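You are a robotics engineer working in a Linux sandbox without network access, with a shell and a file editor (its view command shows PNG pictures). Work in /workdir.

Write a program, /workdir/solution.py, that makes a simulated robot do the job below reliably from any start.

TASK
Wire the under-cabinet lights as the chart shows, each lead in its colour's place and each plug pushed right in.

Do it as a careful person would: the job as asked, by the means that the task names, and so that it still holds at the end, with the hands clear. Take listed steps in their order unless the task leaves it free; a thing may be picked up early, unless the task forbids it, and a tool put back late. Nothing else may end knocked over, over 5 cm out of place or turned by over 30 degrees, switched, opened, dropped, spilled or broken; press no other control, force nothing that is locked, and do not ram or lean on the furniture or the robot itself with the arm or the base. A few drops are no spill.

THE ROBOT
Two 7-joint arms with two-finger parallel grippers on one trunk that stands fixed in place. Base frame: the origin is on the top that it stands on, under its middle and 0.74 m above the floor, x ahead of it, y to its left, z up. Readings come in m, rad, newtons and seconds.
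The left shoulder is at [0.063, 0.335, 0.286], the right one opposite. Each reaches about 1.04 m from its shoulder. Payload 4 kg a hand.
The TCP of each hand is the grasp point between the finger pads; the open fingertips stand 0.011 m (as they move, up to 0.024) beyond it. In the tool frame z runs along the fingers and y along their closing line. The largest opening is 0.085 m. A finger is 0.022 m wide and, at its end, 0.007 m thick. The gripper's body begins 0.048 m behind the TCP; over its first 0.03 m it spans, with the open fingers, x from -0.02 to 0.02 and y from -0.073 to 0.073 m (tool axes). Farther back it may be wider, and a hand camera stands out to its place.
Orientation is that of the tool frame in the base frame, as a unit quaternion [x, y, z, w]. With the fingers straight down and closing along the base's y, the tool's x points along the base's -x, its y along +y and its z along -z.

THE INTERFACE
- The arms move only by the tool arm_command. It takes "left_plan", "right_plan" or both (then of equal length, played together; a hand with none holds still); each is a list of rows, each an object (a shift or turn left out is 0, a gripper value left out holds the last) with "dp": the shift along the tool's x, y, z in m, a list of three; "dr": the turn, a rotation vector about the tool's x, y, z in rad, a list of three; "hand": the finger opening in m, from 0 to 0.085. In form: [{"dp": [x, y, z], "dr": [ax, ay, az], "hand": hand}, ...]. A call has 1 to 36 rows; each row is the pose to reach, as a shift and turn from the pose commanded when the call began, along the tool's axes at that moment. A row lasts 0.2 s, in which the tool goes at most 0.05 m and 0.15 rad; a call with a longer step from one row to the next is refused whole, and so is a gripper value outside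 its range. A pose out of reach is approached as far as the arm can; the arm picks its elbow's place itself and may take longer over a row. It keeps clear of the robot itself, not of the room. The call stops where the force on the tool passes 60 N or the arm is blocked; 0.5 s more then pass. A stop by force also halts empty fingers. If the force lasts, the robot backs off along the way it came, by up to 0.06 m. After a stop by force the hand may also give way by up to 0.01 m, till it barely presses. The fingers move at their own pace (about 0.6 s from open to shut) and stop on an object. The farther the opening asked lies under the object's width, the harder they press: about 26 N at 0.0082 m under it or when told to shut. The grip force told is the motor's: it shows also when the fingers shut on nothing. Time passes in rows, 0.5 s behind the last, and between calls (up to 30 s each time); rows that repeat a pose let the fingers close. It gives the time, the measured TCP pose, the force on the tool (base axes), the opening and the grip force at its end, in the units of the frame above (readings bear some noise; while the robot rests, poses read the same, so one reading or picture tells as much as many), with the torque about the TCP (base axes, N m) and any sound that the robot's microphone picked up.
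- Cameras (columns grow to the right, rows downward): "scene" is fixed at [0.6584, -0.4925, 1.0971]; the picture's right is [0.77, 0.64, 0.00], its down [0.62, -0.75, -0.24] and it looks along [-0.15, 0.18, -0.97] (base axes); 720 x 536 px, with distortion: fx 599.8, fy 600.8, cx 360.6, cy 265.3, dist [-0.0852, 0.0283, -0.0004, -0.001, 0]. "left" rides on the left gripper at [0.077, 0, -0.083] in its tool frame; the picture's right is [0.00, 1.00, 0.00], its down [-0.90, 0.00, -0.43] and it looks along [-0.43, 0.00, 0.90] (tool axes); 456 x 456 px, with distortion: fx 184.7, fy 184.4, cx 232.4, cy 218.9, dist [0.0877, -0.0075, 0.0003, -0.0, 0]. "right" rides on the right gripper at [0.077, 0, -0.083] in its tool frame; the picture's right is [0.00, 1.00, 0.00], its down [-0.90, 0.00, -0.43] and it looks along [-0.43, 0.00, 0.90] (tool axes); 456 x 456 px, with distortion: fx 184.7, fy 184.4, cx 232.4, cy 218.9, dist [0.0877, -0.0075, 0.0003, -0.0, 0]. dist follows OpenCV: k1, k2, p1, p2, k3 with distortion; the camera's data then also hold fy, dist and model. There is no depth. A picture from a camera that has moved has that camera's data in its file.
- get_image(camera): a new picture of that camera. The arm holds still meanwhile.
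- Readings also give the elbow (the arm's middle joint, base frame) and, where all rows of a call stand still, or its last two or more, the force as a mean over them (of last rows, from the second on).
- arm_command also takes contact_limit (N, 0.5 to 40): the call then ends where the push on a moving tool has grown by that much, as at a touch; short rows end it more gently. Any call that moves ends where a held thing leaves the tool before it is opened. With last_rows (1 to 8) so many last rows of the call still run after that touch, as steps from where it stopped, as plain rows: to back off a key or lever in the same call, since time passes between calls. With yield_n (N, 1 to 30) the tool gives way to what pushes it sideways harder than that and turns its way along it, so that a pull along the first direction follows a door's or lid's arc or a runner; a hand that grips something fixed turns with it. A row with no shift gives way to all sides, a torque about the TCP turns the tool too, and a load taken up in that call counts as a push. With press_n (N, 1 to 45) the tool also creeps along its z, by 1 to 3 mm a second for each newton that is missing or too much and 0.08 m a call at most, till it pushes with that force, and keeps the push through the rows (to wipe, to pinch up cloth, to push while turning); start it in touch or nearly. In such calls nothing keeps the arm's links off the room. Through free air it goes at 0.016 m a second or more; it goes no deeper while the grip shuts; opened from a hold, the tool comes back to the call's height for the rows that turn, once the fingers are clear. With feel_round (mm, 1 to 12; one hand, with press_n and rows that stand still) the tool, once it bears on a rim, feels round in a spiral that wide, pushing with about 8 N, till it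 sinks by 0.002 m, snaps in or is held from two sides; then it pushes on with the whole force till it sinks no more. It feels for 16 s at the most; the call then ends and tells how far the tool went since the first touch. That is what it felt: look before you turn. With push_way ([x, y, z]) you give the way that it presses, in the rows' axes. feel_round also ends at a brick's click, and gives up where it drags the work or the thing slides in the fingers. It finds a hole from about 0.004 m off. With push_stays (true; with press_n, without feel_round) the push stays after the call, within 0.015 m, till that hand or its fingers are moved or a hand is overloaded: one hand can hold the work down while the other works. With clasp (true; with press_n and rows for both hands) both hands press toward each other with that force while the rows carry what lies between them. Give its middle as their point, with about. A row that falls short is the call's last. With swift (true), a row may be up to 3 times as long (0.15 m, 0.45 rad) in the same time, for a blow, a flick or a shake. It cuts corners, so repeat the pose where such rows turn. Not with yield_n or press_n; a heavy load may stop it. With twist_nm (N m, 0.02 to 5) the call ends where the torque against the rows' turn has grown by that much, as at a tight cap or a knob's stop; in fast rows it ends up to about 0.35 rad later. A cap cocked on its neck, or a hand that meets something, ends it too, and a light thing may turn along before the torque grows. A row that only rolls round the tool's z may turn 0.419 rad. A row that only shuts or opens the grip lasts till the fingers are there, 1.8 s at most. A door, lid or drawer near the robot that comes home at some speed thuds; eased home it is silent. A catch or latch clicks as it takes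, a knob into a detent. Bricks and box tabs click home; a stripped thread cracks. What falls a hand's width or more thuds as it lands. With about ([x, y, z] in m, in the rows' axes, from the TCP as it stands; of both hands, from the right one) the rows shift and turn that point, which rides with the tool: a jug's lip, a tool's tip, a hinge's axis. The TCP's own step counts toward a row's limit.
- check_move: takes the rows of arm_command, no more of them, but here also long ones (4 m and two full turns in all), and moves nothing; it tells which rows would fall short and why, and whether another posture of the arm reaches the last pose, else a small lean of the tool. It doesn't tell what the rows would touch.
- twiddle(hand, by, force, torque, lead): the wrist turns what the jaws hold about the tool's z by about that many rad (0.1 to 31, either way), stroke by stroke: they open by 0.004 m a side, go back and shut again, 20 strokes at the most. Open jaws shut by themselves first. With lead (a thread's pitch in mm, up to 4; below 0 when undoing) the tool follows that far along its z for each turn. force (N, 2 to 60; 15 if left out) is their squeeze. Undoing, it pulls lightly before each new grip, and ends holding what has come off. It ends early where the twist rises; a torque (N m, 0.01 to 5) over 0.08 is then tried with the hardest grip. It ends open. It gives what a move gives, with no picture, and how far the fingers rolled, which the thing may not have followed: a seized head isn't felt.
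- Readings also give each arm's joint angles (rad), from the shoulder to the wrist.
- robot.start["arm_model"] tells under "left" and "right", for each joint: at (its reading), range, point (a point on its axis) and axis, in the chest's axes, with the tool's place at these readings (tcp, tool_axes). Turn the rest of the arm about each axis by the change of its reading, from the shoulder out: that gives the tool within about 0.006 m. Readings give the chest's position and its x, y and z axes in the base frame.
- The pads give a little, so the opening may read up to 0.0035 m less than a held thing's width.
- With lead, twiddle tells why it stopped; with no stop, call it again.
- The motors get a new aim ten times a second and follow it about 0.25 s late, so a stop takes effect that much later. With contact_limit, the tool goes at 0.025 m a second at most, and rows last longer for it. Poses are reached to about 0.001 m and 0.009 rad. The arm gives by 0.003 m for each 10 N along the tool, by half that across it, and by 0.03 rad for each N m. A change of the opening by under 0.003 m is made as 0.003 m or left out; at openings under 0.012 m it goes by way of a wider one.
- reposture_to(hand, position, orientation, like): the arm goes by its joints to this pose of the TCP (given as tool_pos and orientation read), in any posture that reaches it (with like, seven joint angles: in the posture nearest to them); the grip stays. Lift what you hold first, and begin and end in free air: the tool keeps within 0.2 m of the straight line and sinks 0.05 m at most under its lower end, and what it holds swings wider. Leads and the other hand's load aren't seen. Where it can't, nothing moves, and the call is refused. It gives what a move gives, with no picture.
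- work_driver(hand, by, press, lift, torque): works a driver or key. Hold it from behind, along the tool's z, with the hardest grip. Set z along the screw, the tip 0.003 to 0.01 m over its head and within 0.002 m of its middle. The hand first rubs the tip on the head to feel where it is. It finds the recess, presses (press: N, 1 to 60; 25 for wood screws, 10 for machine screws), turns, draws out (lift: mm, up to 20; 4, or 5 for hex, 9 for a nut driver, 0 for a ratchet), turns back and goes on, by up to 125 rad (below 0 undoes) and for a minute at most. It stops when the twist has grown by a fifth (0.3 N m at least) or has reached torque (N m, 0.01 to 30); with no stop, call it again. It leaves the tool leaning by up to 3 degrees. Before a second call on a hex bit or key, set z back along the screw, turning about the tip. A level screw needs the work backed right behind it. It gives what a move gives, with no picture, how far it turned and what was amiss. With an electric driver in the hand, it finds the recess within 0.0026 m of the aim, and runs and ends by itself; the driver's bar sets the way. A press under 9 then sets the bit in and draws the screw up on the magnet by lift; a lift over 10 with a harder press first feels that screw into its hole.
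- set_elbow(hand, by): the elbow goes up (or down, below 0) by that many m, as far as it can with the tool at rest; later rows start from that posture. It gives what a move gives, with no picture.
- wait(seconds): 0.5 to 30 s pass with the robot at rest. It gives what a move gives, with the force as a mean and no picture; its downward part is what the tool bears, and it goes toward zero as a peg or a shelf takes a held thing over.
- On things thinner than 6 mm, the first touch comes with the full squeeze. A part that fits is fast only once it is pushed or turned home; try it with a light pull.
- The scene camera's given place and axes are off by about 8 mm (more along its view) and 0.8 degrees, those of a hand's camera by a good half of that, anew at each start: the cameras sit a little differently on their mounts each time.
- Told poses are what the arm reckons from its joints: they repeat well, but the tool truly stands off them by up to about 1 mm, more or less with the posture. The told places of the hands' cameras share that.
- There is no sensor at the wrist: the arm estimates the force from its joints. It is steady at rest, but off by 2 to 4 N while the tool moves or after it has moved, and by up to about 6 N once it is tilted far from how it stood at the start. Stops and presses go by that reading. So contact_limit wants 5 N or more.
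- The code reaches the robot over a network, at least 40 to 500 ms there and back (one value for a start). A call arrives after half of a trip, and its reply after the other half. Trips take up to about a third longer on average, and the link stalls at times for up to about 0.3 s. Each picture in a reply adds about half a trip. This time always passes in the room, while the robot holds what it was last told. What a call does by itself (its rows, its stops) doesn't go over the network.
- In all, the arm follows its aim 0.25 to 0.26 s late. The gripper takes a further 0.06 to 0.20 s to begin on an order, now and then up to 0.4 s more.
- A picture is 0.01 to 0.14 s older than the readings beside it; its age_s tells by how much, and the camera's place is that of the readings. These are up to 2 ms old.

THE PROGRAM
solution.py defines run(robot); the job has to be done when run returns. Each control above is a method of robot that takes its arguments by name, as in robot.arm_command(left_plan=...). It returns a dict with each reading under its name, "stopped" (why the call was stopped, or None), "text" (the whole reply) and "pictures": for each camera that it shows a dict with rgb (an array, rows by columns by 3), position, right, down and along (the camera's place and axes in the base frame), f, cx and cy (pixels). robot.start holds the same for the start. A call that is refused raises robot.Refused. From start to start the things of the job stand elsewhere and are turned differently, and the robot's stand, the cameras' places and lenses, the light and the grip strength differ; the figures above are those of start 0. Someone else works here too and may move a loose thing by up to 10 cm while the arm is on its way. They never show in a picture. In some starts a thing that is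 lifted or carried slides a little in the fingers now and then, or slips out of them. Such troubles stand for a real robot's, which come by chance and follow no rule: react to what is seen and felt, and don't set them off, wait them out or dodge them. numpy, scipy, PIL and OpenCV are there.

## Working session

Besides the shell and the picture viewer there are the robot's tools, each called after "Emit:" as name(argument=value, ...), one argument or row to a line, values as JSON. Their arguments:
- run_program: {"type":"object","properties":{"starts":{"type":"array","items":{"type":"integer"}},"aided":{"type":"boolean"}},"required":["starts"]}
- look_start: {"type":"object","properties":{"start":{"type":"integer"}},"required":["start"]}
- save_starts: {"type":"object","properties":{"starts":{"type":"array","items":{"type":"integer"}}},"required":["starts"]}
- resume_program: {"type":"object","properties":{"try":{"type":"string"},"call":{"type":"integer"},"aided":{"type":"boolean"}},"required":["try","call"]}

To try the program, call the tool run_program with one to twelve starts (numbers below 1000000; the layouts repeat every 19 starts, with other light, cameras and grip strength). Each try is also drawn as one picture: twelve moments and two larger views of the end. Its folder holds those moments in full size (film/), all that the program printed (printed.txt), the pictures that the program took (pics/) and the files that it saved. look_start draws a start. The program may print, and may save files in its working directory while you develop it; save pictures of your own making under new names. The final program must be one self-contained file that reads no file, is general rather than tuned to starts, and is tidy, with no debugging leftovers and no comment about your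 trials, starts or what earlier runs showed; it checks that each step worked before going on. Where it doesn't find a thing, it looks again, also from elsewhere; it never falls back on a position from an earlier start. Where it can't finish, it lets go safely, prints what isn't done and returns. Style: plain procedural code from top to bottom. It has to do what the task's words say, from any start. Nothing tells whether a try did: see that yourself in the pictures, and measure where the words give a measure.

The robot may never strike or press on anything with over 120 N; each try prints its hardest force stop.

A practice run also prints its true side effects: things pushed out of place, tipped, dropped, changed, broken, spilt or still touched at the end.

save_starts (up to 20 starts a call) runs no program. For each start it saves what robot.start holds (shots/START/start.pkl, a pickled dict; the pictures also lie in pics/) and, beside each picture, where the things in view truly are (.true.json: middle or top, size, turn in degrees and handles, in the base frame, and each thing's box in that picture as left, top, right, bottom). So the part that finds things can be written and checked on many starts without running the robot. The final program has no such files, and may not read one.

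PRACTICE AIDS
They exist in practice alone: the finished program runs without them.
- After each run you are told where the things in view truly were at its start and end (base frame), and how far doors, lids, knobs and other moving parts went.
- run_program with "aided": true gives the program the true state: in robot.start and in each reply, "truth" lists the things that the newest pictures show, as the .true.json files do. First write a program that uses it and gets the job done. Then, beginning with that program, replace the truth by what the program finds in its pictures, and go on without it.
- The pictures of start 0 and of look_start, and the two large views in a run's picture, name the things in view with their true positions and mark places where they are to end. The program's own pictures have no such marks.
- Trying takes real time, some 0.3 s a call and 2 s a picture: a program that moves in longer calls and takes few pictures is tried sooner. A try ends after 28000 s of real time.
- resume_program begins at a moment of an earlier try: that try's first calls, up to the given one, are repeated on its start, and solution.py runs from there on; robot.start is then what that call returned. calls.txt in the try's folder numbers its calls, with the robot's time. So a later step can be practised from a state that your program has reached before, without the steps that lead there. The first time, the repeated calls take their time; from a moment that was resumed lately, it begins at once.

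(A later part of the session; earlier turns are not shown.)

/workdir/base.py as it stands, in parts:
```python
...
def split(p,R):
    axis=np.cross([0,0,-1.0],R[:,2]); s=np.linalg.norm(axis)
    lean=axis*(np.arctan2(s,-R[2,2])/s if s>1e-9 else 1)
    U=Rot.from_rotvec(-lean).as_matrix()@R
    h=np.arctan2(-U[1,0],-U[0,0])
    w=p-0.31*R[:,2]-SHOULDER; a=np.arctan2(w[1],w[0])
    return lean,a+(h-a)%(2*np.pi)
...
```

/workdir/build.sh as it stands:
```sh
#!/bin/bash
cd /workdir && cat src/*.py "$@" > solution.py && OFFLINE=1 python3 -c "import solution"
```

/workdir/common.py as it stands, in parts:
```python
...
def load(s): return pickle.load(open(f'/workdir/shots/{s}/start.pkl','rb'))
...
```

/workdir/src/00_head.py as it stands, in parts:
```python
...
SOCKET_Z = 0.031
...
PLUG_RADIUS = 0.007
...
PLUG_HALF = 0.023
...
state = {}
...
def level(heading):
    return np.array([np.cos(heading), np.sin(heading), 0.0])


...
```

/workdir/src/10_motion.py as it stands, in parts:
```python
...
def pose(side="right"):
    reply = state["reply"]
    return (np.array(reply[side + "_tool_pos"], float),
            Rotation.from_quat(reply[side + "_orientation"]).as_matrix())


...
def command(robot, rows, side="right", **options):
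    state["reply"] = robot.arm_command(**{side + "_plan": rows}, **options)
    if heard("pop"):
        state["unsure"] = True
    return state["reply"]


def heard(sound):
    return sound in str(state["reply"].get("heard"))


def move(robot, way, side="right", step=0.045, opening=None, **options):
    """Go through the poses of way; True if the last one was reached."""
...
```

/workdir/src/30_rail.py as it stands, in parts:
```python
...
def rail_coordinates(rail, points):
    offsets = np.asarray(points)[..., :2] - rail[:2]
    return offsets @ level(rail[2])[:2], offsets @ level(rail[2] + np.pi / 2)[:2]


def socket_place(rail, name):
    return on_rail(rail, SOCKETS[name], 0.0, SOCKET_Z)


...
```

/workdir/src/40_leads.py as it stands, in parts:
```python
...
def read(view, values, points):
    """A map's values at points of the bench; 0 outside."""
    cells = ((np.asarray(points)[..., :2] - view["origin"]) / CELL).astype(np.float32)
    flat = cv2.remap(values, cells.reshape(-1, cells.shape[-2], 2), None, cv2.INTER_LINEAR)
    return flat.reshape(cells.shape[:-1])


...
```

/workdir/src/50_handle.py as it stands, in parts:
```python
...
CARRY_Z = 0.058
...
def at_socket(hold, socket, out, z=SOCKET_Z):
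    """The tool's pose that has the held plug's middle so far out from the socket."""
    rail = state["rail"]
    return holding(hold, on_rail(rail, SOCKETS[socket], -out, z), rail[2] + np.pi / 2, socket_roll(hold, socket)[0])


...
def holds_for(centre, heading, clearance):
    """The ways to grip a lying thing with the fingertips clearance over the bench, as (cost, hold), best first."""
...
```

View /workdir/v/a.png

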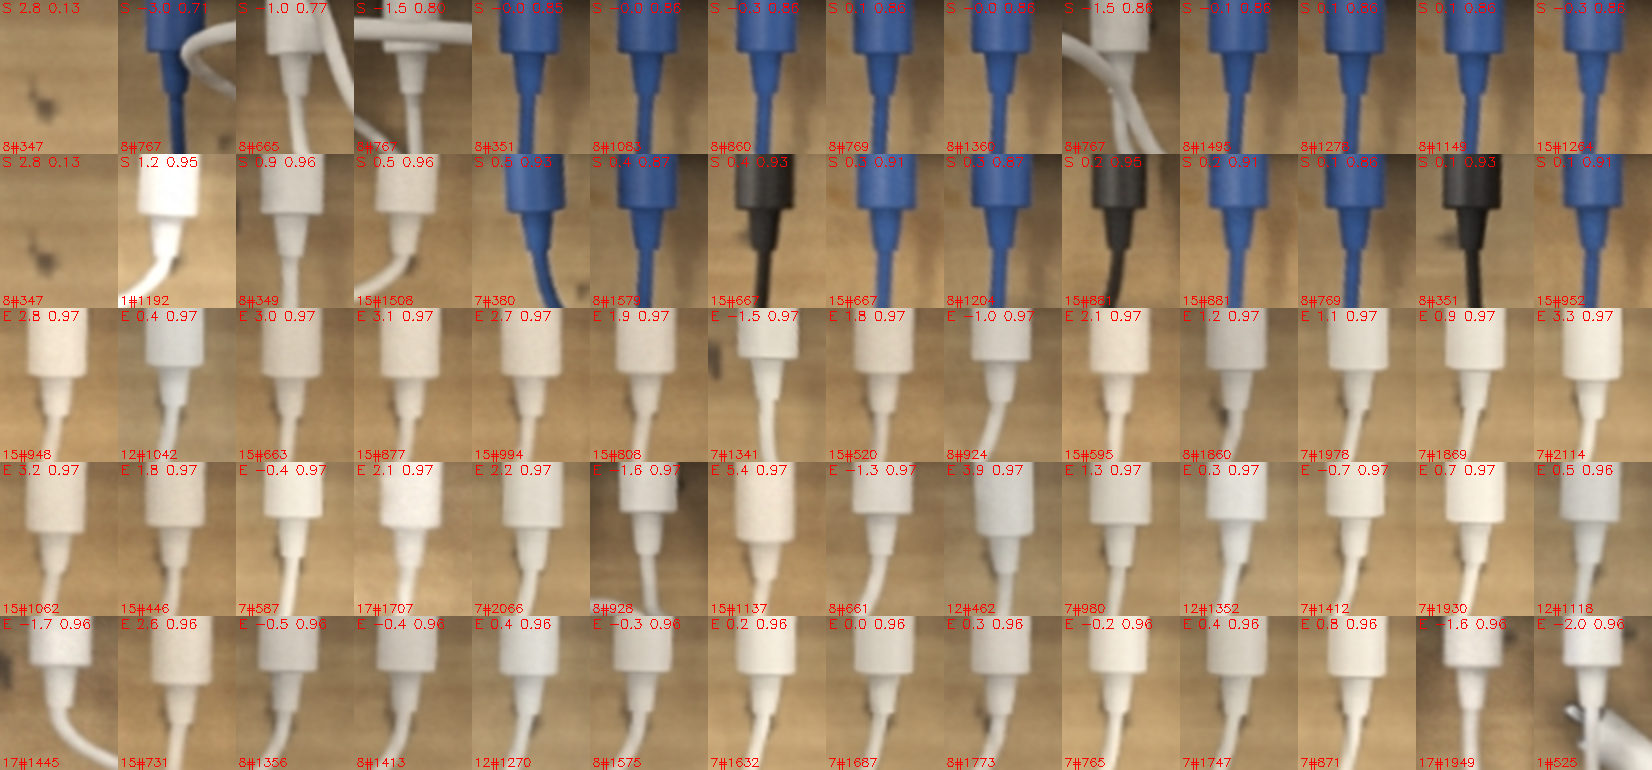

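```bash
cd /workdir && grep -m1 -B7 "DRAW light 3 False" runs/013_start7/log.txt | cut -c1-200; grep -m1 -B7 "DRAW light 3 False" runs/013_start12/log.txt | cut -c1-200;  grep -m1 -B7 "DRAW light 3 False" runs/013_start15/log.txt | cut -c1-200; for s in 7; do echo == $s; sed '/^SOCKETS/q' runs/013_start$s/log.txt | grep -v "^  #" | cut -c1-130; done
```

```text
  #555 t=1328 let_go [761.4, -193.5, 109.0] F [-2.2, 1.1, 1.8] o 0.0236 0.0 q3 1.068
  #556 t=1333 come_down [840.6, -208.0, 121.3] F [-0.7, 2.7, -0.1] o 0.0236 0.0 q3 0.724
  #557 t=1335 come_down [856.8, -209.7, 105.7] F [-0.6, 1.0, 2.0] o 0.0236 0.0 q3 0.646
  #558 t=1338 come_down [856.7, -209.8, 53.9] F [-1.3, 0.5, 1.4] o 0.0236 0.0 q3 0.607
  #559 t=1339 draw_out [857.4, -211.1, 58.1] F [-2.4, 0.3, 4.5] o 0.0 22.5 q3 0.609
  #560 t=1340 let_go [857.1, -211.0, 58.2] F [-1.1, 1.9, 0.5] o 0.024 0.1 q3 0.607
  #561 t=1342 let_go [845.9, -213.4, 109.3] F [-1.5, 2.5, 1.8] o 0.024 0.0 q3 0.609
DRAW light 3 False
  #452 t=1140 come_down [840.9, -204.7, 122.3] F [-0.4, 1.0, 1.6] o 0.024 0.1 q3 0.628
  #453 t=1142 come_down [856.8, -206.8, 105.0] F [-0.6, -0.2, 2.5] o 0.024 0.0 q3 0.541
  #454 t=1145 come_down [856.3, -206.8, 54.3] F [-0.1, 0.6, 1.9] o 0.024 0.0 q3 0.508
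  #455 t=1147 draw_out [856.2, -206.9, 54.3] F [-0.4, 0.7, 1.9] o 0.0129 22.9 q3 0.508
  #456 t=1149 draw_out [856.8, -228.3, 54.3] F [-1.2, 1.1, 1.9] o 0.0 18.5 q3 0.49 stopped in row 6 (right hand): the held thing left the tool; the commanded pose is now the
  #457 t=1150 let_go [856.8, -228.3, 54.5] F [-1.3, 1.1, 1.7] o 0.024 0.0 q3 0.492
  #458 t=1152 let_go [845.2, -231.2, 110.2] F [-0.8, -0.2, 1.8] o 0.024 0.1 q3 0.494
DRAW light 3 False
  #500 t=1120 put_down [754.4, -246.4, 30.2] F [0.3, -0.4, 1.0] o 0.014 38.7 q3 0.92
  #501 t=1121 let_go [754.5, -246.4, 30.6] F [0.3, -0.5, 1.1] o 0.0243 0.2 q3 0.922
  #502 t=1123 let_go [754.6, -246.3, 109.9] F [-1.0, 0.0, -0.4] o 0.0243 0.0 q3 0.97
  #503 t=1125 come_down [854.8, -205.0, 104.5] F [0.8, -0.2, 1.2] o 0.0243 0.1 q3 0.977
  #504 t=1128 come_down [854.4, -205.6, 54.1] F [0.6, -1.0, 1.2] o 0.0243 0.1 q3 0.937
  #505 t=1128 let_go [854.5, -205.6, 54.5] F [0.5, -0.9, 1.1] o 0.0243 0.0 q3 0.937
  #506 t=1130 let_go [842.5, -205.3, 110.6] F [0.4, -1.1, 0.3] o 0.0243 0.2 q3 0.948
DRAW light 3 False
== 7
CAL [0.27929, -0.18668, -0.00056] [-7e-05, 0.00083, -0.0082, -0.00457, -0.00319, 0.00436] True
LEADS 1 black 1 [] 4(0.90,0.90) 4.1s
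CLOSE 2 0.92 c0/0 [282.2, -215.8] -2 [0.2, -0.1]
PICK driver OUT [180.0, -5.0, 0.0]
PUSH driver OUT True [279.3, -186.7, 31.0]
LEADS 3 black 1 ['driver OUT'] 6(0.90,0.86) 4.4s
CLOSE 4 0.87 c0/0 [333.1, -228.9] 71 [-0.3, -0.7]
PICK dimmer IN [0.0, 0.0, 0.0]
PUSH dimmer IN True [344.3, -186.7, 31.0]
LEADS 5 blue 1 [] 1(0.95,0.94) 4.1s
CLOSE 6 0.94 c0/0 [530.4, -224.8] -1 [-1.6, -0.4]
PICK dimmer OUT [180.0, 5.0, 0.0]
PUSH dimmer OUT True [388.3, -186.7, 31.0]
LEADS 7 blue 1 ['dimmer OUT'] 5(0.90,0.92) 3.9s
CLOSE 8 0.94 c0/0 [486.5, -260.8] 15 [0.8, -0.0]
PICK splitter IN [180.0, 5.0, 0.0]
PUSH splitter IN True [451.3, -186.8, 31.0]
LEADS 9 white 3 [] 5(0.90,0.90) 13(0.89,0.82) 13(0.84,0.80) 11.0s
CLOSE 10 0.89 c0/7 [690.5, -217.8] -177 [-1.0, -1.2]
PICK light 3 [0.0, 5.0, 0.0]
PUSH light 3 True [866.3, -187.0, 31.0]
LEADS 11 white 3 ['light 3'] 6(0.90,0.89) 8(0.90,0.87) 11(0.90,0.83) 11.3s
CLOSE 12 0.89 c0/0 [810.3, -267.9] 152 [-0.4, 0.1]
PICK splitter 3 [180.0, -10.0, -5.0]
PUSH splitter 3 True [575.3, -186.8, 31.0]
LEADS 13 white 2 [] 7(0.92,0.91) 12(0.91,0.83) 8.9s
CLOSE 14 0.88 c0/0 [489.4, -332.1] -176 [1.6, 0.1]
PICK light 2 [0.0, 5.0, 0.0]
PUSH light 2 True [766.3, -187.0, 31.0]
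LEADS 15 white 2 ['light 2'] 5(0.90,0.90) 12(0.92,0.81) 8.3s
CLOSE 16 0.84 c0/0 [560.7, -365.7] 168 [-0.2, 0.7]
PICK splitter 2 [0.0, 5.0, 0.0]
PUSH splitter 2 True [534.3, -186.8, 31.0]
LEADS 17 white 1 [] 14(0.86,0.81) 5.0s
CLOSE 18 0.80 c90/86 [400.2, -344.4] 3 [0.5, 0.7]
PULL 19 ([360.2, -345.9, 24.0], [-33.5, -10.2, -0.0])
LEADS 20 white 1 [] 11(0.89,0.86) 4.7s
CLOSE 21 0.89 c1/0 [368.6, -356.3] 7 [1.8, 0.7]
PICK light 1 [180.0, 5.0, 0.0]
PUSH light 1 True [666.3, -186.9, 31.0]
LEADS 22 white 1 ['light 1'] 5(0.90,0.91) 4.9s
CLOSE 23 0.89 c8/15 [396.1, -295.5] 131 [0.9, -0.3]
PICK splitter 1 [180.0, 5.0, 0.0]
PUSH splitter 1 False [493.3, -186.8, 31.0]
LEADS 24 white 1 ['light 1'] 5(0.90,0.94) 4.9s
CLOSE 25 0.94 c0/0 [493.4, -241.5] 69 [-0.2, -1.1]
PICK splitter 1 [0.0, 5.0, 0.0]
PUSH splitter 1 False [493.3, -186.8, 31.0]
LEADS 26 white 1 ['light 1'] 5(0.90,0.93) 5.2s
CLOSE 27 0.94 c0/0 [491.7, -241.7] 72 [-0.8, -1.5]
PICK splitter 1 [0.0, 5.0, 0.0]
PUSH splitter 1 False [493.3, -186.8, 31.0]
LEADS 28 white 1 ['light 1'] 6(0.90,0.94) 5.3s
CLOSE 29 0.94 c0/0 [521.9, -250.9] 61 [-1.8, -1.4]
PICK splitter 1 [0.0, 5.0, 0.0]
PUSH splitter 1 False [493.3, -186.8, 31.0]
LEADS 30 white 1 ['light 1'] 5(0.90,0.92) 5.0s
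CLOSE 31 0.94 c36/38 [467.3, -259.0] 92 [-0.4, -0.4]
PULL 32 ([467.7, -294.4, 24.9], [-1.1, -35.0, -0.0])
LEADS 33 white 1 ['light 1'] 5(0.90,0.93) 5.1s
CLOSE 34 0.94 c82/87 [476.9, -261.8] 81 [-0.3, -0.5]
PULL 35 ([471.3, -297.8, 24.9], [-6.8, -34.3, -0.0])
LEADS 36 white 1 ['light 1'] 5(0.90,0.93) 4.5s
CLOSE 37 0.93 c73/85 [478.8, -265.3] 76 [-0.3, -0.3]
PICK splitter 1 [0.0, 5.0, 0.0]
PUSH splitter 1 True [493.3, -186.8, 31.0]
SOCKETS {'light 1': np.float64(5.2), 'light 2': np.float64(6.2), 'light 3': np.float64(5.8), 'splitter IN': np.float64(5.0), 'spli
```

```bash
cd /workdir && sed -n '/^CLOSE 23/,/^LEADS 26/p' runs/013_start7/log.txt | grep -v survey | cut -c1-200; sed -n '/^PULL 19/,/^LEADS 20/p;/^PULL 32/,/^LEADS 33/p' runs/013_start7/log.txt | grep -v survey | cut -c1-200; cat >> common.py <<'E'
def show(d,nums,out='v/a.png',crop=None,cols=2):
    ims=[]
    for n in nums:
        f=glob.glob(f'runs/{d}/v{n:02d}_*.jpg')[0]; im=cv2.imread(f)
        if crop and im.shape[1]>500: im=np.hstack([im[:,crop[0]:crop[1]]])
        cv2.putText(im,f'v{n}',(3,14),0,0.5,(0,255,255),2); ims.append(im)
    h=max(i.shape[0] for i in ims); rows=[[]]; W=1600
    for im in ims:
        if sum(i.shape[1] for i in rows[-1])+im.shape[1]>W: rows.append([])
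        rows[-1].append(cv2.copyMakeBorder(im,0,h-im.shape[0],0,2,0))
    rows=[np.hstack(r) for r in rows]; W=max(r.shape[1] for r in rows)
    cv2.imwrite(out,np.vstack([cv2.copyMakeBorder(r,0,0,0,W-r.shape[1],0) for r in rows]))
E
python3 -c "
from common import *
show('013_start7',[17,19,20,22,24,26,30,32,33],crop=(170,690))"
```

```text
CLOSE 23 0.89 c8/15 [396.1, -295.5] 131 [0.9, -0.3]
  #232 t=556 come_down [400.9, -299.1, 76.8] F [-1.1, 0.8, -0.1] o 0.0244 0.0 q3 0.077
  #233 t=559 come_down [400.0, -299.3, 26.6] F [-0.9, 2.3, 1.2] o 0.0244 0.0 q3 0.031
  #234 t=561 pick_up [400.1, -299.3, 26.9] F [-0.9, 2.2, 1.6] o 0.014 27.5 q3 0.031
  #235 t=563 pick_up [400.1, -298.5, 77.8] F [0.4, 2.2, -1.9] o 0.014 27.7 q3 0.08
PICK splitter 1 [180.0, 5.0, 0.0]
  #236 t=570 push_in [492.5, -231.2, 50.3] F [-0.3, 0.9, 1.4] o 0.014 27.7 q3 0.246
  #237 t=571 push_in [493.2, -219.0, 50.6] F [-1.7, -0.8, -0.5] o 0.014 27.7 q3 0.246
  #238 t=589 push_in [493.2, -207.7, 50.9] F [-4.6, -9.3, 1.0] o 0.0136 27.7 q3 0.223 the right tool went since the first touch: [0.0004, 0.004, 0.0]
PUSH splitter 1 False [493.3, -186.8, 31.0]
  #239 t=591 put_down [493.9, -234.5, 50.7] F [-1.4, 3.5, 0.6] o 0.0136 27.8 q3 0.199
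  #240 t=594 put_down [493.5, -251.5, 29.1] F [0.6, 1.3, 2.6] o 0.0136 27.4 q3 0.159
  #241 t=595 let_go [493.7, -251.4, 29.3] F [0.8, 1.0, 2.5] o 0.0236 0.0 q3 0.159
  #242 t=597 let_go [494.1, -253.8, 110.6] F [1.3, 2.1, -2.4] o 0.0236 0.1 q3 0.236
LEADS 24 white 1 ['light 1'] 5(0.90,0.94) 4.9s
  #251 t=617 look_closely [602.0, -218.4, 141.1] F [0.9, 1.4, 0.9] o 0.0236 0.1 q3 0.895
  #252 t=619 look_closely [521.3, -169.3, 92.3] F [-1.7, 2.2, 1.1] o 0.0236 0.1 q3 1.082
CLOSE 25 0.94 c0/0 [493.4, -241.5] 69 [-0.2, -1.1]
  #254 t=621 come_down [492.4, -246.4, 76.1] F [-0.3, 0.4, 2.1] o 0.0236 0.2 q3 1.037
  #255 t=624 come_down [492.8, -246.6, 26.4] F [0.3, 0.4, 1.3] o 0.0236 0.1 q3 0.939
  #256 t=625 pick_up [492.8, -246.5, 26.6] F [0.4, 0.5, 1.6] o 0.0136 28.0 q3 0.939
  #257 t=628 pick_up [492.5, -246.7, 77.3] F [1.2, 0.4, -1.4] o 0.0136 28.3 q3 1.035
PICK splitter 1 [0.0, 5.0, 0.0]
  #258 t=630 push_in [493.8, -231.3, 50.2] F [-0.2, 0.1, 2.0] o 0.0136 28.1 q3 0.911
  #259 t=632 push_in [493.7, -218.8, 49.8] F [0.2, 0.4, 0.5] o 0.0136 27.6 q3 0.909
  #260 t=636 push_in [492.8, -204.3, 53.9] F [0.0, -0.9, -1.7] o 0.0136 28.1 q3 0.977 the right tool went since the first touch: [0.0001, 0.0056, 0.0027] stopped in row 8 (right hand): it sank and bea
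PUSH splitter 1 False [493.3, -186.8, 31.0]
  #261 t=638 put_down [492.9, -238.5, 54.5] F [-0.4, 4.0, -0.6] o 0.0136 27.6 q3 0.97
  #262 t=642 put_down [492.0, -250.8, 28.5] F [1.0, 1.4, 0.2] o 0.0136 27.2 q3 0.852
  #263 t=643 let_go [492.1, -251.0, 28.8] F [1.3, 0.7, 0.1] o 0.0236 0.1 q3 0.852
  #264 t=644 let_go [492.3, -253.6, 110.7] F [0.4, 1.9, -0.7] o 0.0236 0.0 q3 0.97
  #269 t=654 raise_elbow [444.0, -359.0, 177.4] F [-0.5, 1.1, 0.2] o 0.0236 0.1 q3 0.426 right hand out of reach, approached as far as the arm can: row 1
LEADS 26 white 1 ['light 1'] 5(0.90,0.93) 5.2s
PULL 19 ([360.2, -345.9, 24.0], [-33.5, -10.2, -0.0])
  #195 t=471 come_down [360.8, -345.7, 70.7] F [-1.8, 1.1, 1.5] o 0.0144 0.1 q3 0.546
  #196 t=474 come_down [360.2, -345.4, 24.5] F [0.2, -0.3, 1.7] o 0.0144 0.1 q3 0.346 stopped in row 10 (right hand): the force on the tool changed by as much as was asked; the
  #197 t=474 pull_cable [360.2, -345.1, 25.1] F [0.0, 1.4, 0.5] o 0.0144 0.2 q3 0.337
  #198 t=476 pull_cable [360.2, -345.4, 25.3] F [-0.4, 1.6, 1.2] o 0.0028 27.7 q3 0.34
  #199 t=480 pull_cable [325.7, -355.5, 30.1] F [0.0, -0.1, 0.2] o 0.0028 28.0 q3 0.279
  #200 t=481 let_go [325.8, -355.5, 30.2] F [0.2, 0.1, 0.2] o 0.0148 0.1 q3 0.281
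  #201 t=482 let_go [325.5, -356.2, 109.9] F [1.1, 3.1, -0.6] o 0.0148 0.1 q3 0.637
LEADS 20 white 1 [] 11(0.89,0.86) 4.7s
PULL 32 ([467.7, -294.4, 24.9], [-1.1, -35.0, -0.0])
  #326 t=799 come_down [468.1, -293.9, 72.1] F [0.4, 2.1, -0.5] o 0.0144 0.1 q3 1.077
  #327 t=802 come_down [468.3, -293.7, 25.4] F [0.6, 0.4, 2.0] o 0.0144 0.2 q3 0.991 stopped in row 10 (right hand): the force on the tool changed by as much as was asked; the
  #328 t=802 pull_cable [468.0, -293.5, 26.6] F [1.2, 1.0, 0.1] o 0.0144 0.1 q3 0.993
  #329 t=804 pull_cable [468.0, -293.4, 26.6] F [1.2, 1.2, 0.3] o 0.0028 27.9 q3 0.993
  #330 t=806 pull_cable [466.4, -304.0, 45.9] F [-1.3, 6.0, 0.5] o 0.0028 27.9 q3 1.016 stopped in row 8 (right hand): the force on the tool changed by as much as was asked; the 
  #331 t=807 let_go [467.8, -305.2, 45.2] F [-0.8, 2.1, 0.2] o 0.0148 0.1 q3 1.023
  #332 t=809 let_go [467.3, -307.9, 109.5] F [-0.4, 0.7, -0.6] o 0.0148 0.1 q3 1.127
  #337 t=819 raise_elbow [444.1, -359.0, 176.3] F [0.1, 1.1, 0.8] o 0.0236 0.1 q3 0.23 right hand out of reach, approached as far as the arm can: row 1
LEADS 33 white 1 ['light 1'] 5(0.90,0.93) 5.1s
```

View /workdir/v/a.png

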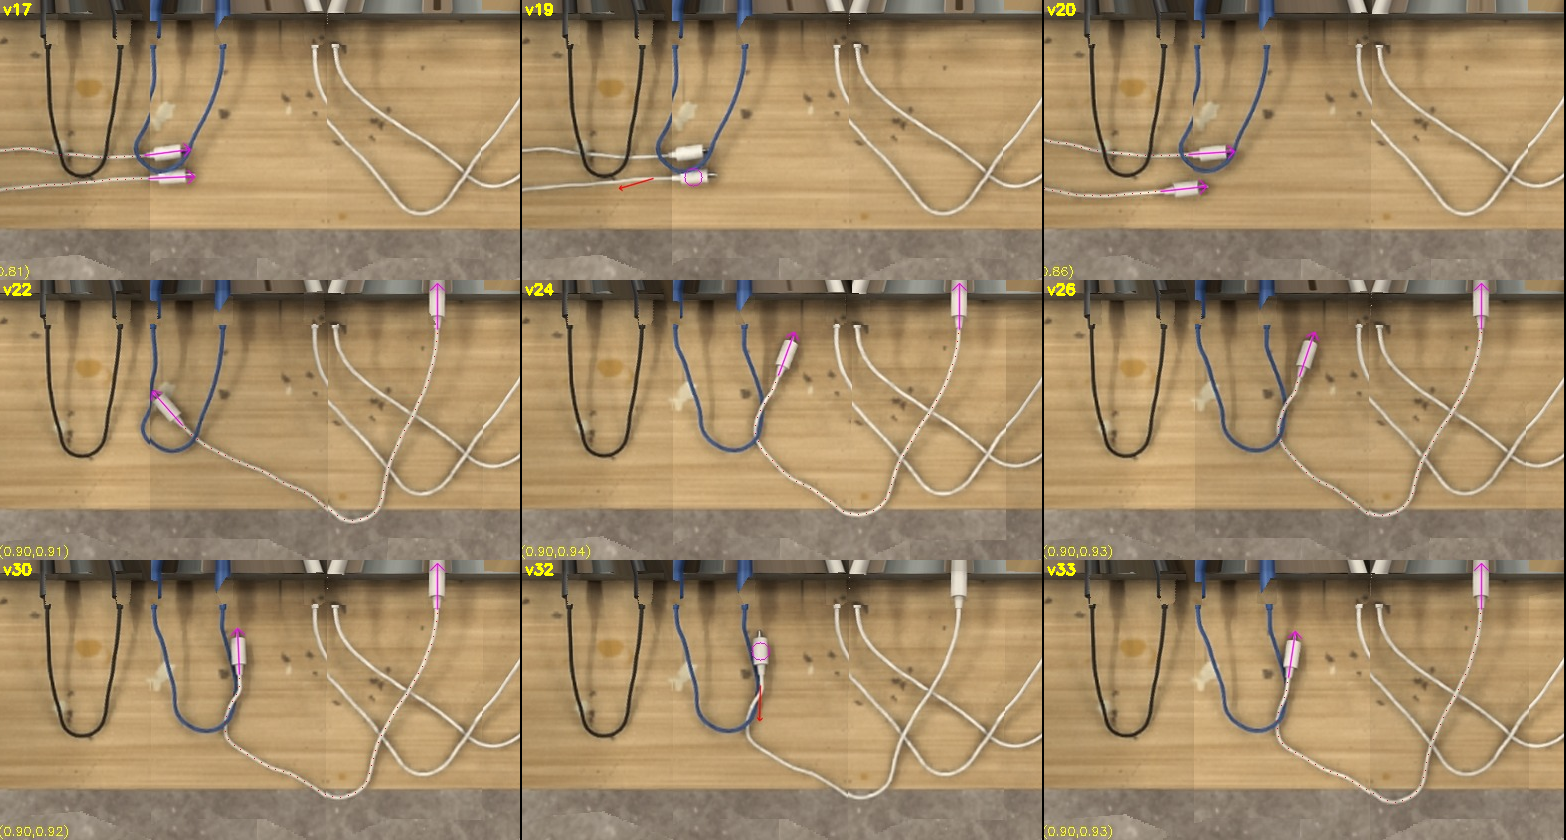

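```bash
cd /workdir && cat > t_push.py <<'E'
import glob,re,sys,numpy as np
for d in sorted(glob.glob(f'runs/{int(sys.argv[1]):03d}_*')):
    L=open(d+'/log.txt').read().split('\n'); kind=None; okz=[]
    for i,l in enumerate(L):
        if l.startswith(('PICK','DRAW')): kind=l; k=i
        if l.startswith('PUSH') and kind.startswith('PICK'):
            P=[x for x in L[k:i] if 'push_in' in x]; sock=np.array(eval(l[l.index('['):]))
            pos=[np.array(eval(re.findall(r'\[[^\]]*\]',x)[0]))-sock for x in P]
            went=re.search(r'first touch: (\[[^\]]*\])',P[-1]); t=[int(re.search(r't=(\d+)',x)[1]) for x in P]
            if 'False' in l:
                print(d[-7:],P[-1].split()[0],kind[5:],'| end',pos[-1].round(1),'dz',round(pos[-1][2]-pos[-2][2],1) if len(pos)>1 else '','went',went and (np.array(eval(went[1]))*1000).round(1),'T',t[-1]-t[-2] if len(t)>1 else '',re.search(r'F (\[[^\]]*\]) o (\S+)',P[-1]).groups(), P[-1][-40:] if not went else '')
            else: okz.append((pos[-1][1],(pos[-1]-pos[-2])[0],(pos[-1]-pos[-2])[2]))
    print(d,'ok',len(okz),'y,dx,dz pct',np.percentile(okz,[0,50,100],axis=0).round(1).T.tolist())
E
python3 t_push.py 13
```

```text
_start1 #854 splitter 3 [0.0, 5.0, 0.0] | end [  0.7 -17.3  22.9] dz 3.6 went [-0.3  5.   3.2] T 9 ('[-1.3, -2.8, -0.3]', '0.0136') 
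_start1 #877 splitter 3 [0.0, 5.0, 0.0] | end [ -0.2 -18.1  22.2] dz 3.3 went [-1.1  3.8  2.2] T 18 ('[5.5, -9.7, -14.1]', '0.0136') 
_start1 #900 splitter 3 [0.0, 5.0, 0.0] | end [  0.7 -18.1  22.8] dz 3.8 went [-0.1  4.9  3.2] T 9 ('[-1.3, -0.6, -1.0]', '0.0136') 
_start1 #922 splitter 3 [180.0, 5.0, 0.0] | end [  0.7 -18.8  23. ] dz 3.6 went [-0.1  5.5  2.6] T 4 ('[-0.7, -2.4, -0.6]', '0.0136') 
_start1 #944 splitter 3 [0.0, 5.0, 0.0] | end [  0.1 -18.5  22.2] dz 3.0 went [-0.8  3.3  1.8] T 18 ('[-8.6, -10.4, 5.8]', '0.0136') 
_start1 #967 splitter 3 [0.0, 5.0, 0.0] | end [ -0.3 -18.9  22.4] dz 2.9 went [-1.   3.6  2.4] T 15 ('[-0.7, -1.8, -1.0]', '0.0136') 
_start1 #990 splitter 3 [0.0, 5.0, 0.0] | end [  0.7 -19.1  21.3] dz 2.7 went [-0.2  2.9  1.9] T 18 ('[-12.3, -8.3, -2.4]', '0.0136') 
_start1 #1015 splitter 3 [180.0, 5.0, 0.0] | end [  0.6 -16.9  23.1] dz 3.8 went [-0.2  5.3  3.1] T 10 ('[-1.7, -1.8, -0.9]', '0.0139') 
runs/013_start1 ok 21 y,dx,dz pct [[-18.0, -15.5, -13.0], [-0.5, 0.5, 1.5], [-0.2, 1.2, 2.5]]
start12 #194 splitter 3 [0.0, -10.0, 0.0] | end [ -0.5 -12.7  21.6] dz 1.3 went [-0.1  7.1  1.5] T 12 ('[0.0, -1.3, 0.4]', '0.0141') 
start12 #888 light 3 [180.0, 30.0, -5.0] | end [ -9.6 -27.4  16.8] dz -3.0 went [-0.9  6.9 -3.6] T 18 ('[-0.1, -10.3, 8.1]', '0.0144') 
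start12 #1645 splitter 2 [0.0, 5.0, 0.0] | end [ -0.2 -20.3  21.2] dz 1.1 went [0.5 4.5 1.9] T 18 ('[-7.4, -9.2, -5.5]', '0.0141') 
runs/013_start12 ok 18 y,dx,dz pct [[-12.5, -11.1, -10.6], [-1.7, -0.5, 0.1], [-1.4, 0.1, 1.7]]
start15 #1396 light 2 [0.0, 5.0, 0.0] | end [ -1.3 -19.6  22.9] dz 3.5 went [0.2 4.1 2.9] T 18 ('[13.7, -7.8, -6.7]', '0.0135') 
runs/013_start15 ok 21 y,dx,dz pct [[-21.8, -15.1, -8.9], [-0.4, 0.3, 1.1], [-0.6, 0.8, 2.2]]
runs/013_start17 ok 17 y,dx,dz pct [[-15.3, -10.5, -10.1], [-0.8, -0.2, 0.9], [-2.3, 0.1, 1.0]]
_start7 #238 splitter 1 [180.0, 5.0, 0.0] | end [ -0.1 -20.9  19.9] dz 0.3 went [0.4 4.  0. ] T 18 ('[-4.6, -9.3, 1.0]', '0.0136') 
_start7 #260 splitter 1 [0.0, 5.0, 0.0] | end [ -0.5 -17.5  22.9] dz 4.1 went [0.1 5.6 2.7] T 4 ('[0.0, -0.9, -1.7]', '0.0136') 
_start7 #284 splitter 1 [0.0, 5.0, 0.0] | end [ -0.7 -18.6  23.8] dz 4.7 went [0.3 5.1 3.5] T 9 ('[-0.6, 0.7, -0.7]', '0.0136') 
_start7 #308 splitter 1 [0.0, 5.0, 0.0] | end [ -1.8 -19.   21.5] dz 1.5 went [-1.6  3.3  1.1] T 18 ('[16.4, -5.7, -7.9]', '0.0136') 
_start7 #1488 splitter 2 [180.0, 5.0, 0.0] | end [ -0.6 -17.3  21.8] dz 2.6 went [0.2 6.1 2. ] T 7 ('[-1.0, -0.3, 1.7]', '0.0136') 
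_start7 #1564 splitter 2 [180.0, 5.0, 0.0] | end [  0.  -21.2  18.6] dz -1.2 went [ 0.6  3.2 -2.4] T 18 ('[-10.8, -7.4, 9.8]', '0.014') 
_start7 #1624 splitter 2 [180.0, 5.0, 0.0] | end [ -0.6 -13.4  20.5] dz 1.5 went [-0.2 11.9  0.4] T 5 ('[-0.5, 0.8, 1.6]', '0.0136') 
_start7 #1679 splitter 2 [180.0, 5.0, 0.0] | end [-0.3 -8.7 19.6] dz 0.6 went [ 0.2 14.8 -0.7] T 9 ('[0.3, -0.7, 1.9]', '0.014') 
_start7 #1739 splitter 2 [180.0, 5.0, 0.0] | end [-0.9 -9.1 19.3] dz 0.0 went [-0.1 15.2 -0.5] T 9 ('[0.1, -1.9, 2.4]', '0.0136') 
_start7 #1799 splitter 2 [180.0, 5.0, 0.0] | end [ -0.8 -15.2  21.7] dz 1.8 went [-0.1  8.9  1.2] T 8 ('[0.2, 0.2, 2.2]', '0.0136') 
_start7 #1861 splitter 2 [180.0, 5.0, 0.0] | end [ -0.6 -13.6  20.8] dz 1.1 went [0.1 9.2 0.6] T 8 ('[0.2, 0.3, 1.5]', '0.0136') 
_start7 #2106 light 1 [180.0, 5.0, 0.0] | end [ -2.  -21.1  19.8] dz 0.1 went [-1.1  4.2  0.1] T 18 ('[-4.5, -4.8, -8.7]', '0.014') 
runs/013_start7 ok 15 y,dx,dz pct [[-14.1, -8.8, -7.3], [-2.2, -0.6, 0.8], [-1.0, -0.1, 1.2]]
_start8 #338 splitter 2 [0.0, 5.0, 0.0] | end [ 25.  -59.   48.6] dz  went None T  ('[4.3, -0.3, -1.9]', '0.0139') ool changed by as much as was asked; the
_start8 #429 splitter 2 [0.0, 5.0, 0.0] | end [  0.8 -19.2  18.7] dz -0.3 went [ 0.5  4.3 -0.6] T 18 ('[0.7, -8.7, -3.1]', '0.0139') 
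_start8 #488 splitter 2 [0.0, 5.0, 0.0] | end [  1.1 -20.4  19.7] dz -0.1 went [ 1.1  4.  -0.3] T 18 ('[1.3, -5.6, -6.8]', '0.0139') 
_start8 #570 splitter 1 [0.0, 5.0, 0.0] | end [  2.1 -19.   21.4] dz 1.5 went [2.1 3.9 1.5] T 18 ('[0.8, -7.7, -2.9]', '0.0136') 
_start8 #610 splitter 1 [0.0, 5.0, 0.0] | end [  1.2 -18.7  18. ] dz -0.8 went [ 1.   4.5 -1.2] T 18 ('[-3.6, -5.7, -3.3]', '0.0139') 
_start8 #633 splitter 1 [0.0, 5.0, 0.0] | end [  1.  -13.5  26.8] dz 6.7 went [ 0.5 12.6  7.1] T 10 ('[-0.5, -0.9, -0.2]', '0.0136') 
_start8 #1348 light 3 [180.0, 5.0, 0.0] | end [ -5.1 -46.8  22.3] dz -23.1 went None T 3 ('[-4.2, -2.7, 2.9]', '0.0139') [-4.2, -2.7, 2.9] o 0.0139 29.2 q3 0.126
_start8 #1566 light 3 [0.0, 15.0, 0.0] | end [ -6.5 -49.6  23. ] dz  went None T  ('[-3.7, -1.6, 6.1]', '0.0139') [-3.7, -1.6, 6.1] o 0.0139 29.2 q3 0.564
_start8 #1702 light 3 [0.0, 15.0, 0.0] | end [ -5.8 -49.6  23. ] dz  went None T  ('[-2.4, 0.6, 3.1]', '0.0139')  [-2.4, 0.6, 3.1] o 0.0139 28.6 q3 0.469
runs/013_start8 ok 17 y,dx,dz pct [[-16.6, -9.8, -8.3], [-0.9, 0.5, 1.4], [-1.6, -0.5, 1.4]]
```

```bash
cd /workdir && cat > mkresume.py <<'E'
import sys,pickle,numpy as np
pics,origin,shape,st,call=pickle.load(open(f'runs/{sys.argv[1]}/v{int(sys.argv[2]):02d}.pkl','rb'))
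open('resume_state.py','w').write(f'''

def resume(robot):
    state.update(reply=robot.start, aim={{}}, seated={st["seated"]!r} or set(), unsure=False, rail=np.array({st["rail"].tolist()}))
    state["camera error"] = np.array({st["camera error"].tolist()})
def held(robot, label):
    r = robot.get_image(camera="right"); place, axes = pose()
    for t in r.get("truth") or []:
        if "plug" in t["name"] and np.linalg.norm(np.array(t["centre"]) - place) < 0.04:
            print(label, "in tool", np.round(axes.T @ (np.array(t["centre"]) - place) * 1000, 1), t["centre"], "tilt", t["tilt"], "yaw", t["yaw"])
def say(label):
    r = state["reply"]; x, y = rail_coordinates(state["rail"], pose()[0])
    print(label, np.round([x * 1000, y * 1000, pose()[0][2] * 1000], 1), r["right_wrist_force"], r["right_moment"], r["right_opening"], r.get("heard"), (r["stopped"] or "")[:60])
''')
E
python3 mkresume.py 013_start7 25; cat > exp3.py <<'E'

def run(robot):
    resume(robot)
    hold = [h for _, h in holds_for(np.array([0.5, -0.25, PLUG_RADIUS]), 1.2, 0.0015) if h["flip"] == 0 and abs(h["pitch"] - np.radians(5)) < 0.01 and h["roll"] == 0][0]
    print("nominal", hold["offset"])
    socket = "splitter 1"
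    held(robot, "start")
    way = [at_socket(hold, socket, out, z) for out, z in ((0.05, CARRY_Z), (0.045, CARRY_Z), (0.04, SOCKET_Z))]
    move(robot, way, step=0.012, contact_limit=12)
    place, axes = at_socket(hold, socket, PLUG_HALF + 0.005)
    move(robot, [(place, axes)], step=0.005, contact_limit=8)
    held(robot, "front"); say("front")
    inward = axes.T @ level(state["rail"][2] + np.pi / 2)
    command(robot, [{}] * 8, press_n=28, feel_round=5, push_way=inward.tolist())
    held(robot, "felt"); say("felt")
    command(robot, [{}] * 10, press_n=28, push_way=inward.tolist())
    held(robot, "pressed"); say("pressed")
E
./build.sh resume_state.py exp3.py
```

```text
(no output)
```

Emit:
resume_program(
  try="013_start7",
  call=257,
  aided=true,
)

```text
start 7: the program ran to its end; ended at 639 s after 8 calls; force stops 0; side effects: light plugb is still touched; picture: runs/014_start7/film.png
truly, at the start (base frame, m): black lead middle [0.192, -0.233, 0.003]; black plug middle [0.28, -0.255, 0.007], turned 102.0 degrees; black plug middle [0.282, -0.215, 0.007], turned -97.0 degrees; blue lead middle [0.439, -0.242, 0.003]; blue plug middle [0.527, -0.264, 0.007], turned 97.0 degrees; blue plug middle [0.528, -0.225, 0.007], turned -105.0 degrees; white lead middle [0.813, -0.229, 0.002]; white plug middle [0.691, -0.258, 0.007], turned 97.0 degrees; white plug middle [0.688, -0.218, 0.007], turned -90.0 degrees; white lead middle [0.275, -0.332, 0.002]; white plug middle [0.4, -0.342, 0.007], turned 97.0 degrees; white plug middle [0.397, -0.303, 0.007], turned -90.0 degrees; white lead middle [0.615, -0.344, 0.002]; white plug middle [0.492, -0.372, 0.007], turned 97.0 degrees; white plug middle [0.49, -0.331, 0.007], turned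 -91.0 degrees; wiring chart middle [0.632, 0.03, 0.133], turned 1.0 degrees
truly, at the end (base frame, m): black lead middle [0.31, -0.286, 0.017]; black plug middle [0.343, -0.198, 0.031], turned 2.0 degrees; black plug middle [0.278, -0.199, 0.032], turned 84.0 degrees; blue lead middle [0.442, -0.28, 0.025]; blue plug middle [0.45, -0.198, 0.031], turned -3.0 degrees; blue plug middle [0.387, -0.198, 0.031], turned 172.0 degrees; white lead middle [0.72, -0.294, 0.014]; white plug middle [0.574, -0.199, 0.032], turned -142.0 degrees; white plug middle [0.865, -0.199, 0.031], turned -1.0 degrees; white lead middle [0.569, -0.315, 0.017]; white plug middle [0.665, -0.198, 0.031], turned -1.0 degrees; white plug middle [0.492, -0.203, 0.035], turned 114.0 degrees; white lead middle [0.649, -0.307, 0.014]; white plug middle [0.533, -0.198, 0.031], turned -8.0 degrees; white plug middle [0.765, -0.199, 0.031], turned -169.0 degrees; wiring chart middle [0.632, 0.03, 0.133], turned 1.0 degrees
nominal [-2.49048675e-03 -2.61619032e-19  1.96592555e-02]
start in tool [-1.6  0.8 18.5] [0.493, -0.243, 0.059] tilt 83 yaw 109.0
front in tool [-2.   0.5 18.7] [0.493, -0.215, 0.032] tilt 84 yaw 131.0
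front [214.2 -31.9  50.4] [-0.9, -0.8, 0.4] [0.17, -0.04, 0.14] 0.0136 None 
felt in tool [-1.7  0.3 17.8] [0.492, -0.204, 0.035] tilt 80 yaw 117.0
felt [213.3 -19.3  52.7] [-0.4, 0.1, -0.4] [-0.12, -0.2, 0.0] 0.0136 None stopped in row 8 (right hand): it sank and bears again, or i
pressed in tool [-2.2  0.1 17.9] [0.492, -0.203, 0.035] tilt 79 yaw 114.0
pressed [213.1 -18.3  52.9] [-4.6, -27.4, 7.3] [-0.47, 0.19, -0.03] 0.0136 None
```

```bash
cd /workdir && python3 - <<'E'
s=open('exp3.py').read()
s=s[:s.index('    command(robot, [{}] * 10')]
s+='''    rail = state["rail"]; mouth = socket_place(rail, socket); now = 0
    for angle in (4, 8, 12, 16):
        place, axes = pose()
        spin = axes.T @ level(rail[2]) * np.radians(angle - now); now = angle
        rows = [{"dr": (spin * min(1, k / 3)).tolist()} for k in range(1, 8)]
        command(robot, rows, press_n=22, push_way=(axes.T @ level(rail[2] + np.pi / 2)).tolist(), about=(axes.T @ (mouth - place)).tolist())
        say(f"rock {angle}"); held(robot, "")
        if heard("snap"): break
'''
open('exp3.py','w').write(s)
E
./build.sh resume_state.py exp3.py
```

```text
(no output)
```

Emit:
resume_program(
  try="013_start7",
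  call=257,
  aided=true,
)

```text
start 7: the program ran to its end; ended at 656 s after 12 calls; force stops 0; side effects: light plugb is still touched; picture: runs/015_start7/film.png
truly, at the start (base frame, m): black lead middle [0.192, -0.233, 0.003]; black plug middle [0.28, -0.255, 0.007], turned 102.0 degrees; black plug middle [0.282, -0.215, 0.007], turned -97.0 degrees; blue lead middle [0.439, -0.242, 0.003]; blue plug middle [0.527, -0.264, 0.007], turned 97.0 degrees; blue plug middle [0.528, -0.225, 0.007], turned -105.0 degrees; white lead middle [0.813, -0.229, 0.002]; white plug middle [0.691, -0.258, 0.007], turned 97.0 degrees; white plug middle [0.688, -0.218, 0.007], turned -90.0 degrees; white lead middle [0.275, -0.332, 0.002]; white plug middle [0.4, -0.342, 0.007], turned 97.0 degrees; white plug middle [0.397, -0.303, 0.007], turned -90.0 degrees; white lead middle [0.615, -0.344, 0.002]; white plug middle [0.492, -0.372, 0.007], turned 97.0 degrees; white plug middle [0.49, -0.331, 0.007], turned -91.0 degrees; wiring chart middle [0.632, 0.03, 0.133], turned 1.0 degrees
truly, at the end (base frame, m): black lead middle [0.31, -0.286, 0.017]; black plug middle [0.343, -0.198, 0.031], turned 2.0 degrees; black plug middle [0.278, -0.199, 0.032], turned 84.0 degrees; blue lead middle [0.443, -0.278, 0.022]; blue plug middle [0.45, -0.198, 0.031], turned -4.0 degrees; blue plug middle [0.387, -0.198, 0.031], turned 174.0 degrees; white lead middle [0.72, -0.294, 0.014]; white plug middle [0.574, -0.199, 0.032], turned -142.0 degrees; white plug middle [0.865, -0.199, 0.031], turned -1.0 degrees; white lead middle [0.568, -0.313, 0.014]; white plug middle [0.665, -0.198, 0.031], turned -2.0 degrees; white plug middle [0.492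, -0.199, 0.032], turned 127.0 degrees; white lead middle [0.649, -0.307, 0.014]; white plug middle [0.533, -0.198, 0.031], turned -8.0 degrees; white plug middle [0.765, -0.199, 0.031], turned -169.0 degrees; wiring chart middle [0.632, 0.03, 0.133], turned 1.0 degrees
nominal [-2.49048675e-03 -2.61619032e-19  1.96592555e-02]
start in tool [-1.6  0.8 18.5] [0.493, -0.243, 0.059] tilt 83 yaw 109.0
front in tool [-2.1  0.9 17.8] [0.492, -0.216, 0.033] tilt 84 yaw 130.0
front [213.7 -32.9  50.5] [-0.7, 0.0, 0.9] [0.0, -0.14, 0.15] 0.0136 None 
felt in tool [-2.1  0.2 18.2] [0.492, -0.203, 0.036] tilt 76 yaw 102.0
felt [213.9 -17.   54.3] [-2.1, -3.1, -1.2] [0.3, -0.12, 0.02] 0.0136 None stopped in row 8 (right hand): it sank and bears again, or i
rock 4 [213.7 -17.9  53.5] [-2.8, -23.4, 3.1] [-0.42, 0.0, 0.14] 0.0136 None 
 in tool [-1.3 -0.  18.5] [0.492, -0.204, 0.035] tilt 78 yaw 104.0
rock 8 [213.7 -19.2  51.9] [-2.1, -22.0, -0.2] [-0.45, 0.12, 0.04] 0.0136 None 
 in tool [-2.2  0.  18. ] [0.492, -0.203, 0.034] tilt 82 yaw 109.0
rock 12 [213.8 -15.4  50.1] [-2.8, -22.0, 1.3] [-0.32, 0.12, 0.08] 0.0136 snap 
 in tool [-1.1  0.1 18.4] [0.492, -0.199, 0.032] tilt 86 yaw 127.0
```

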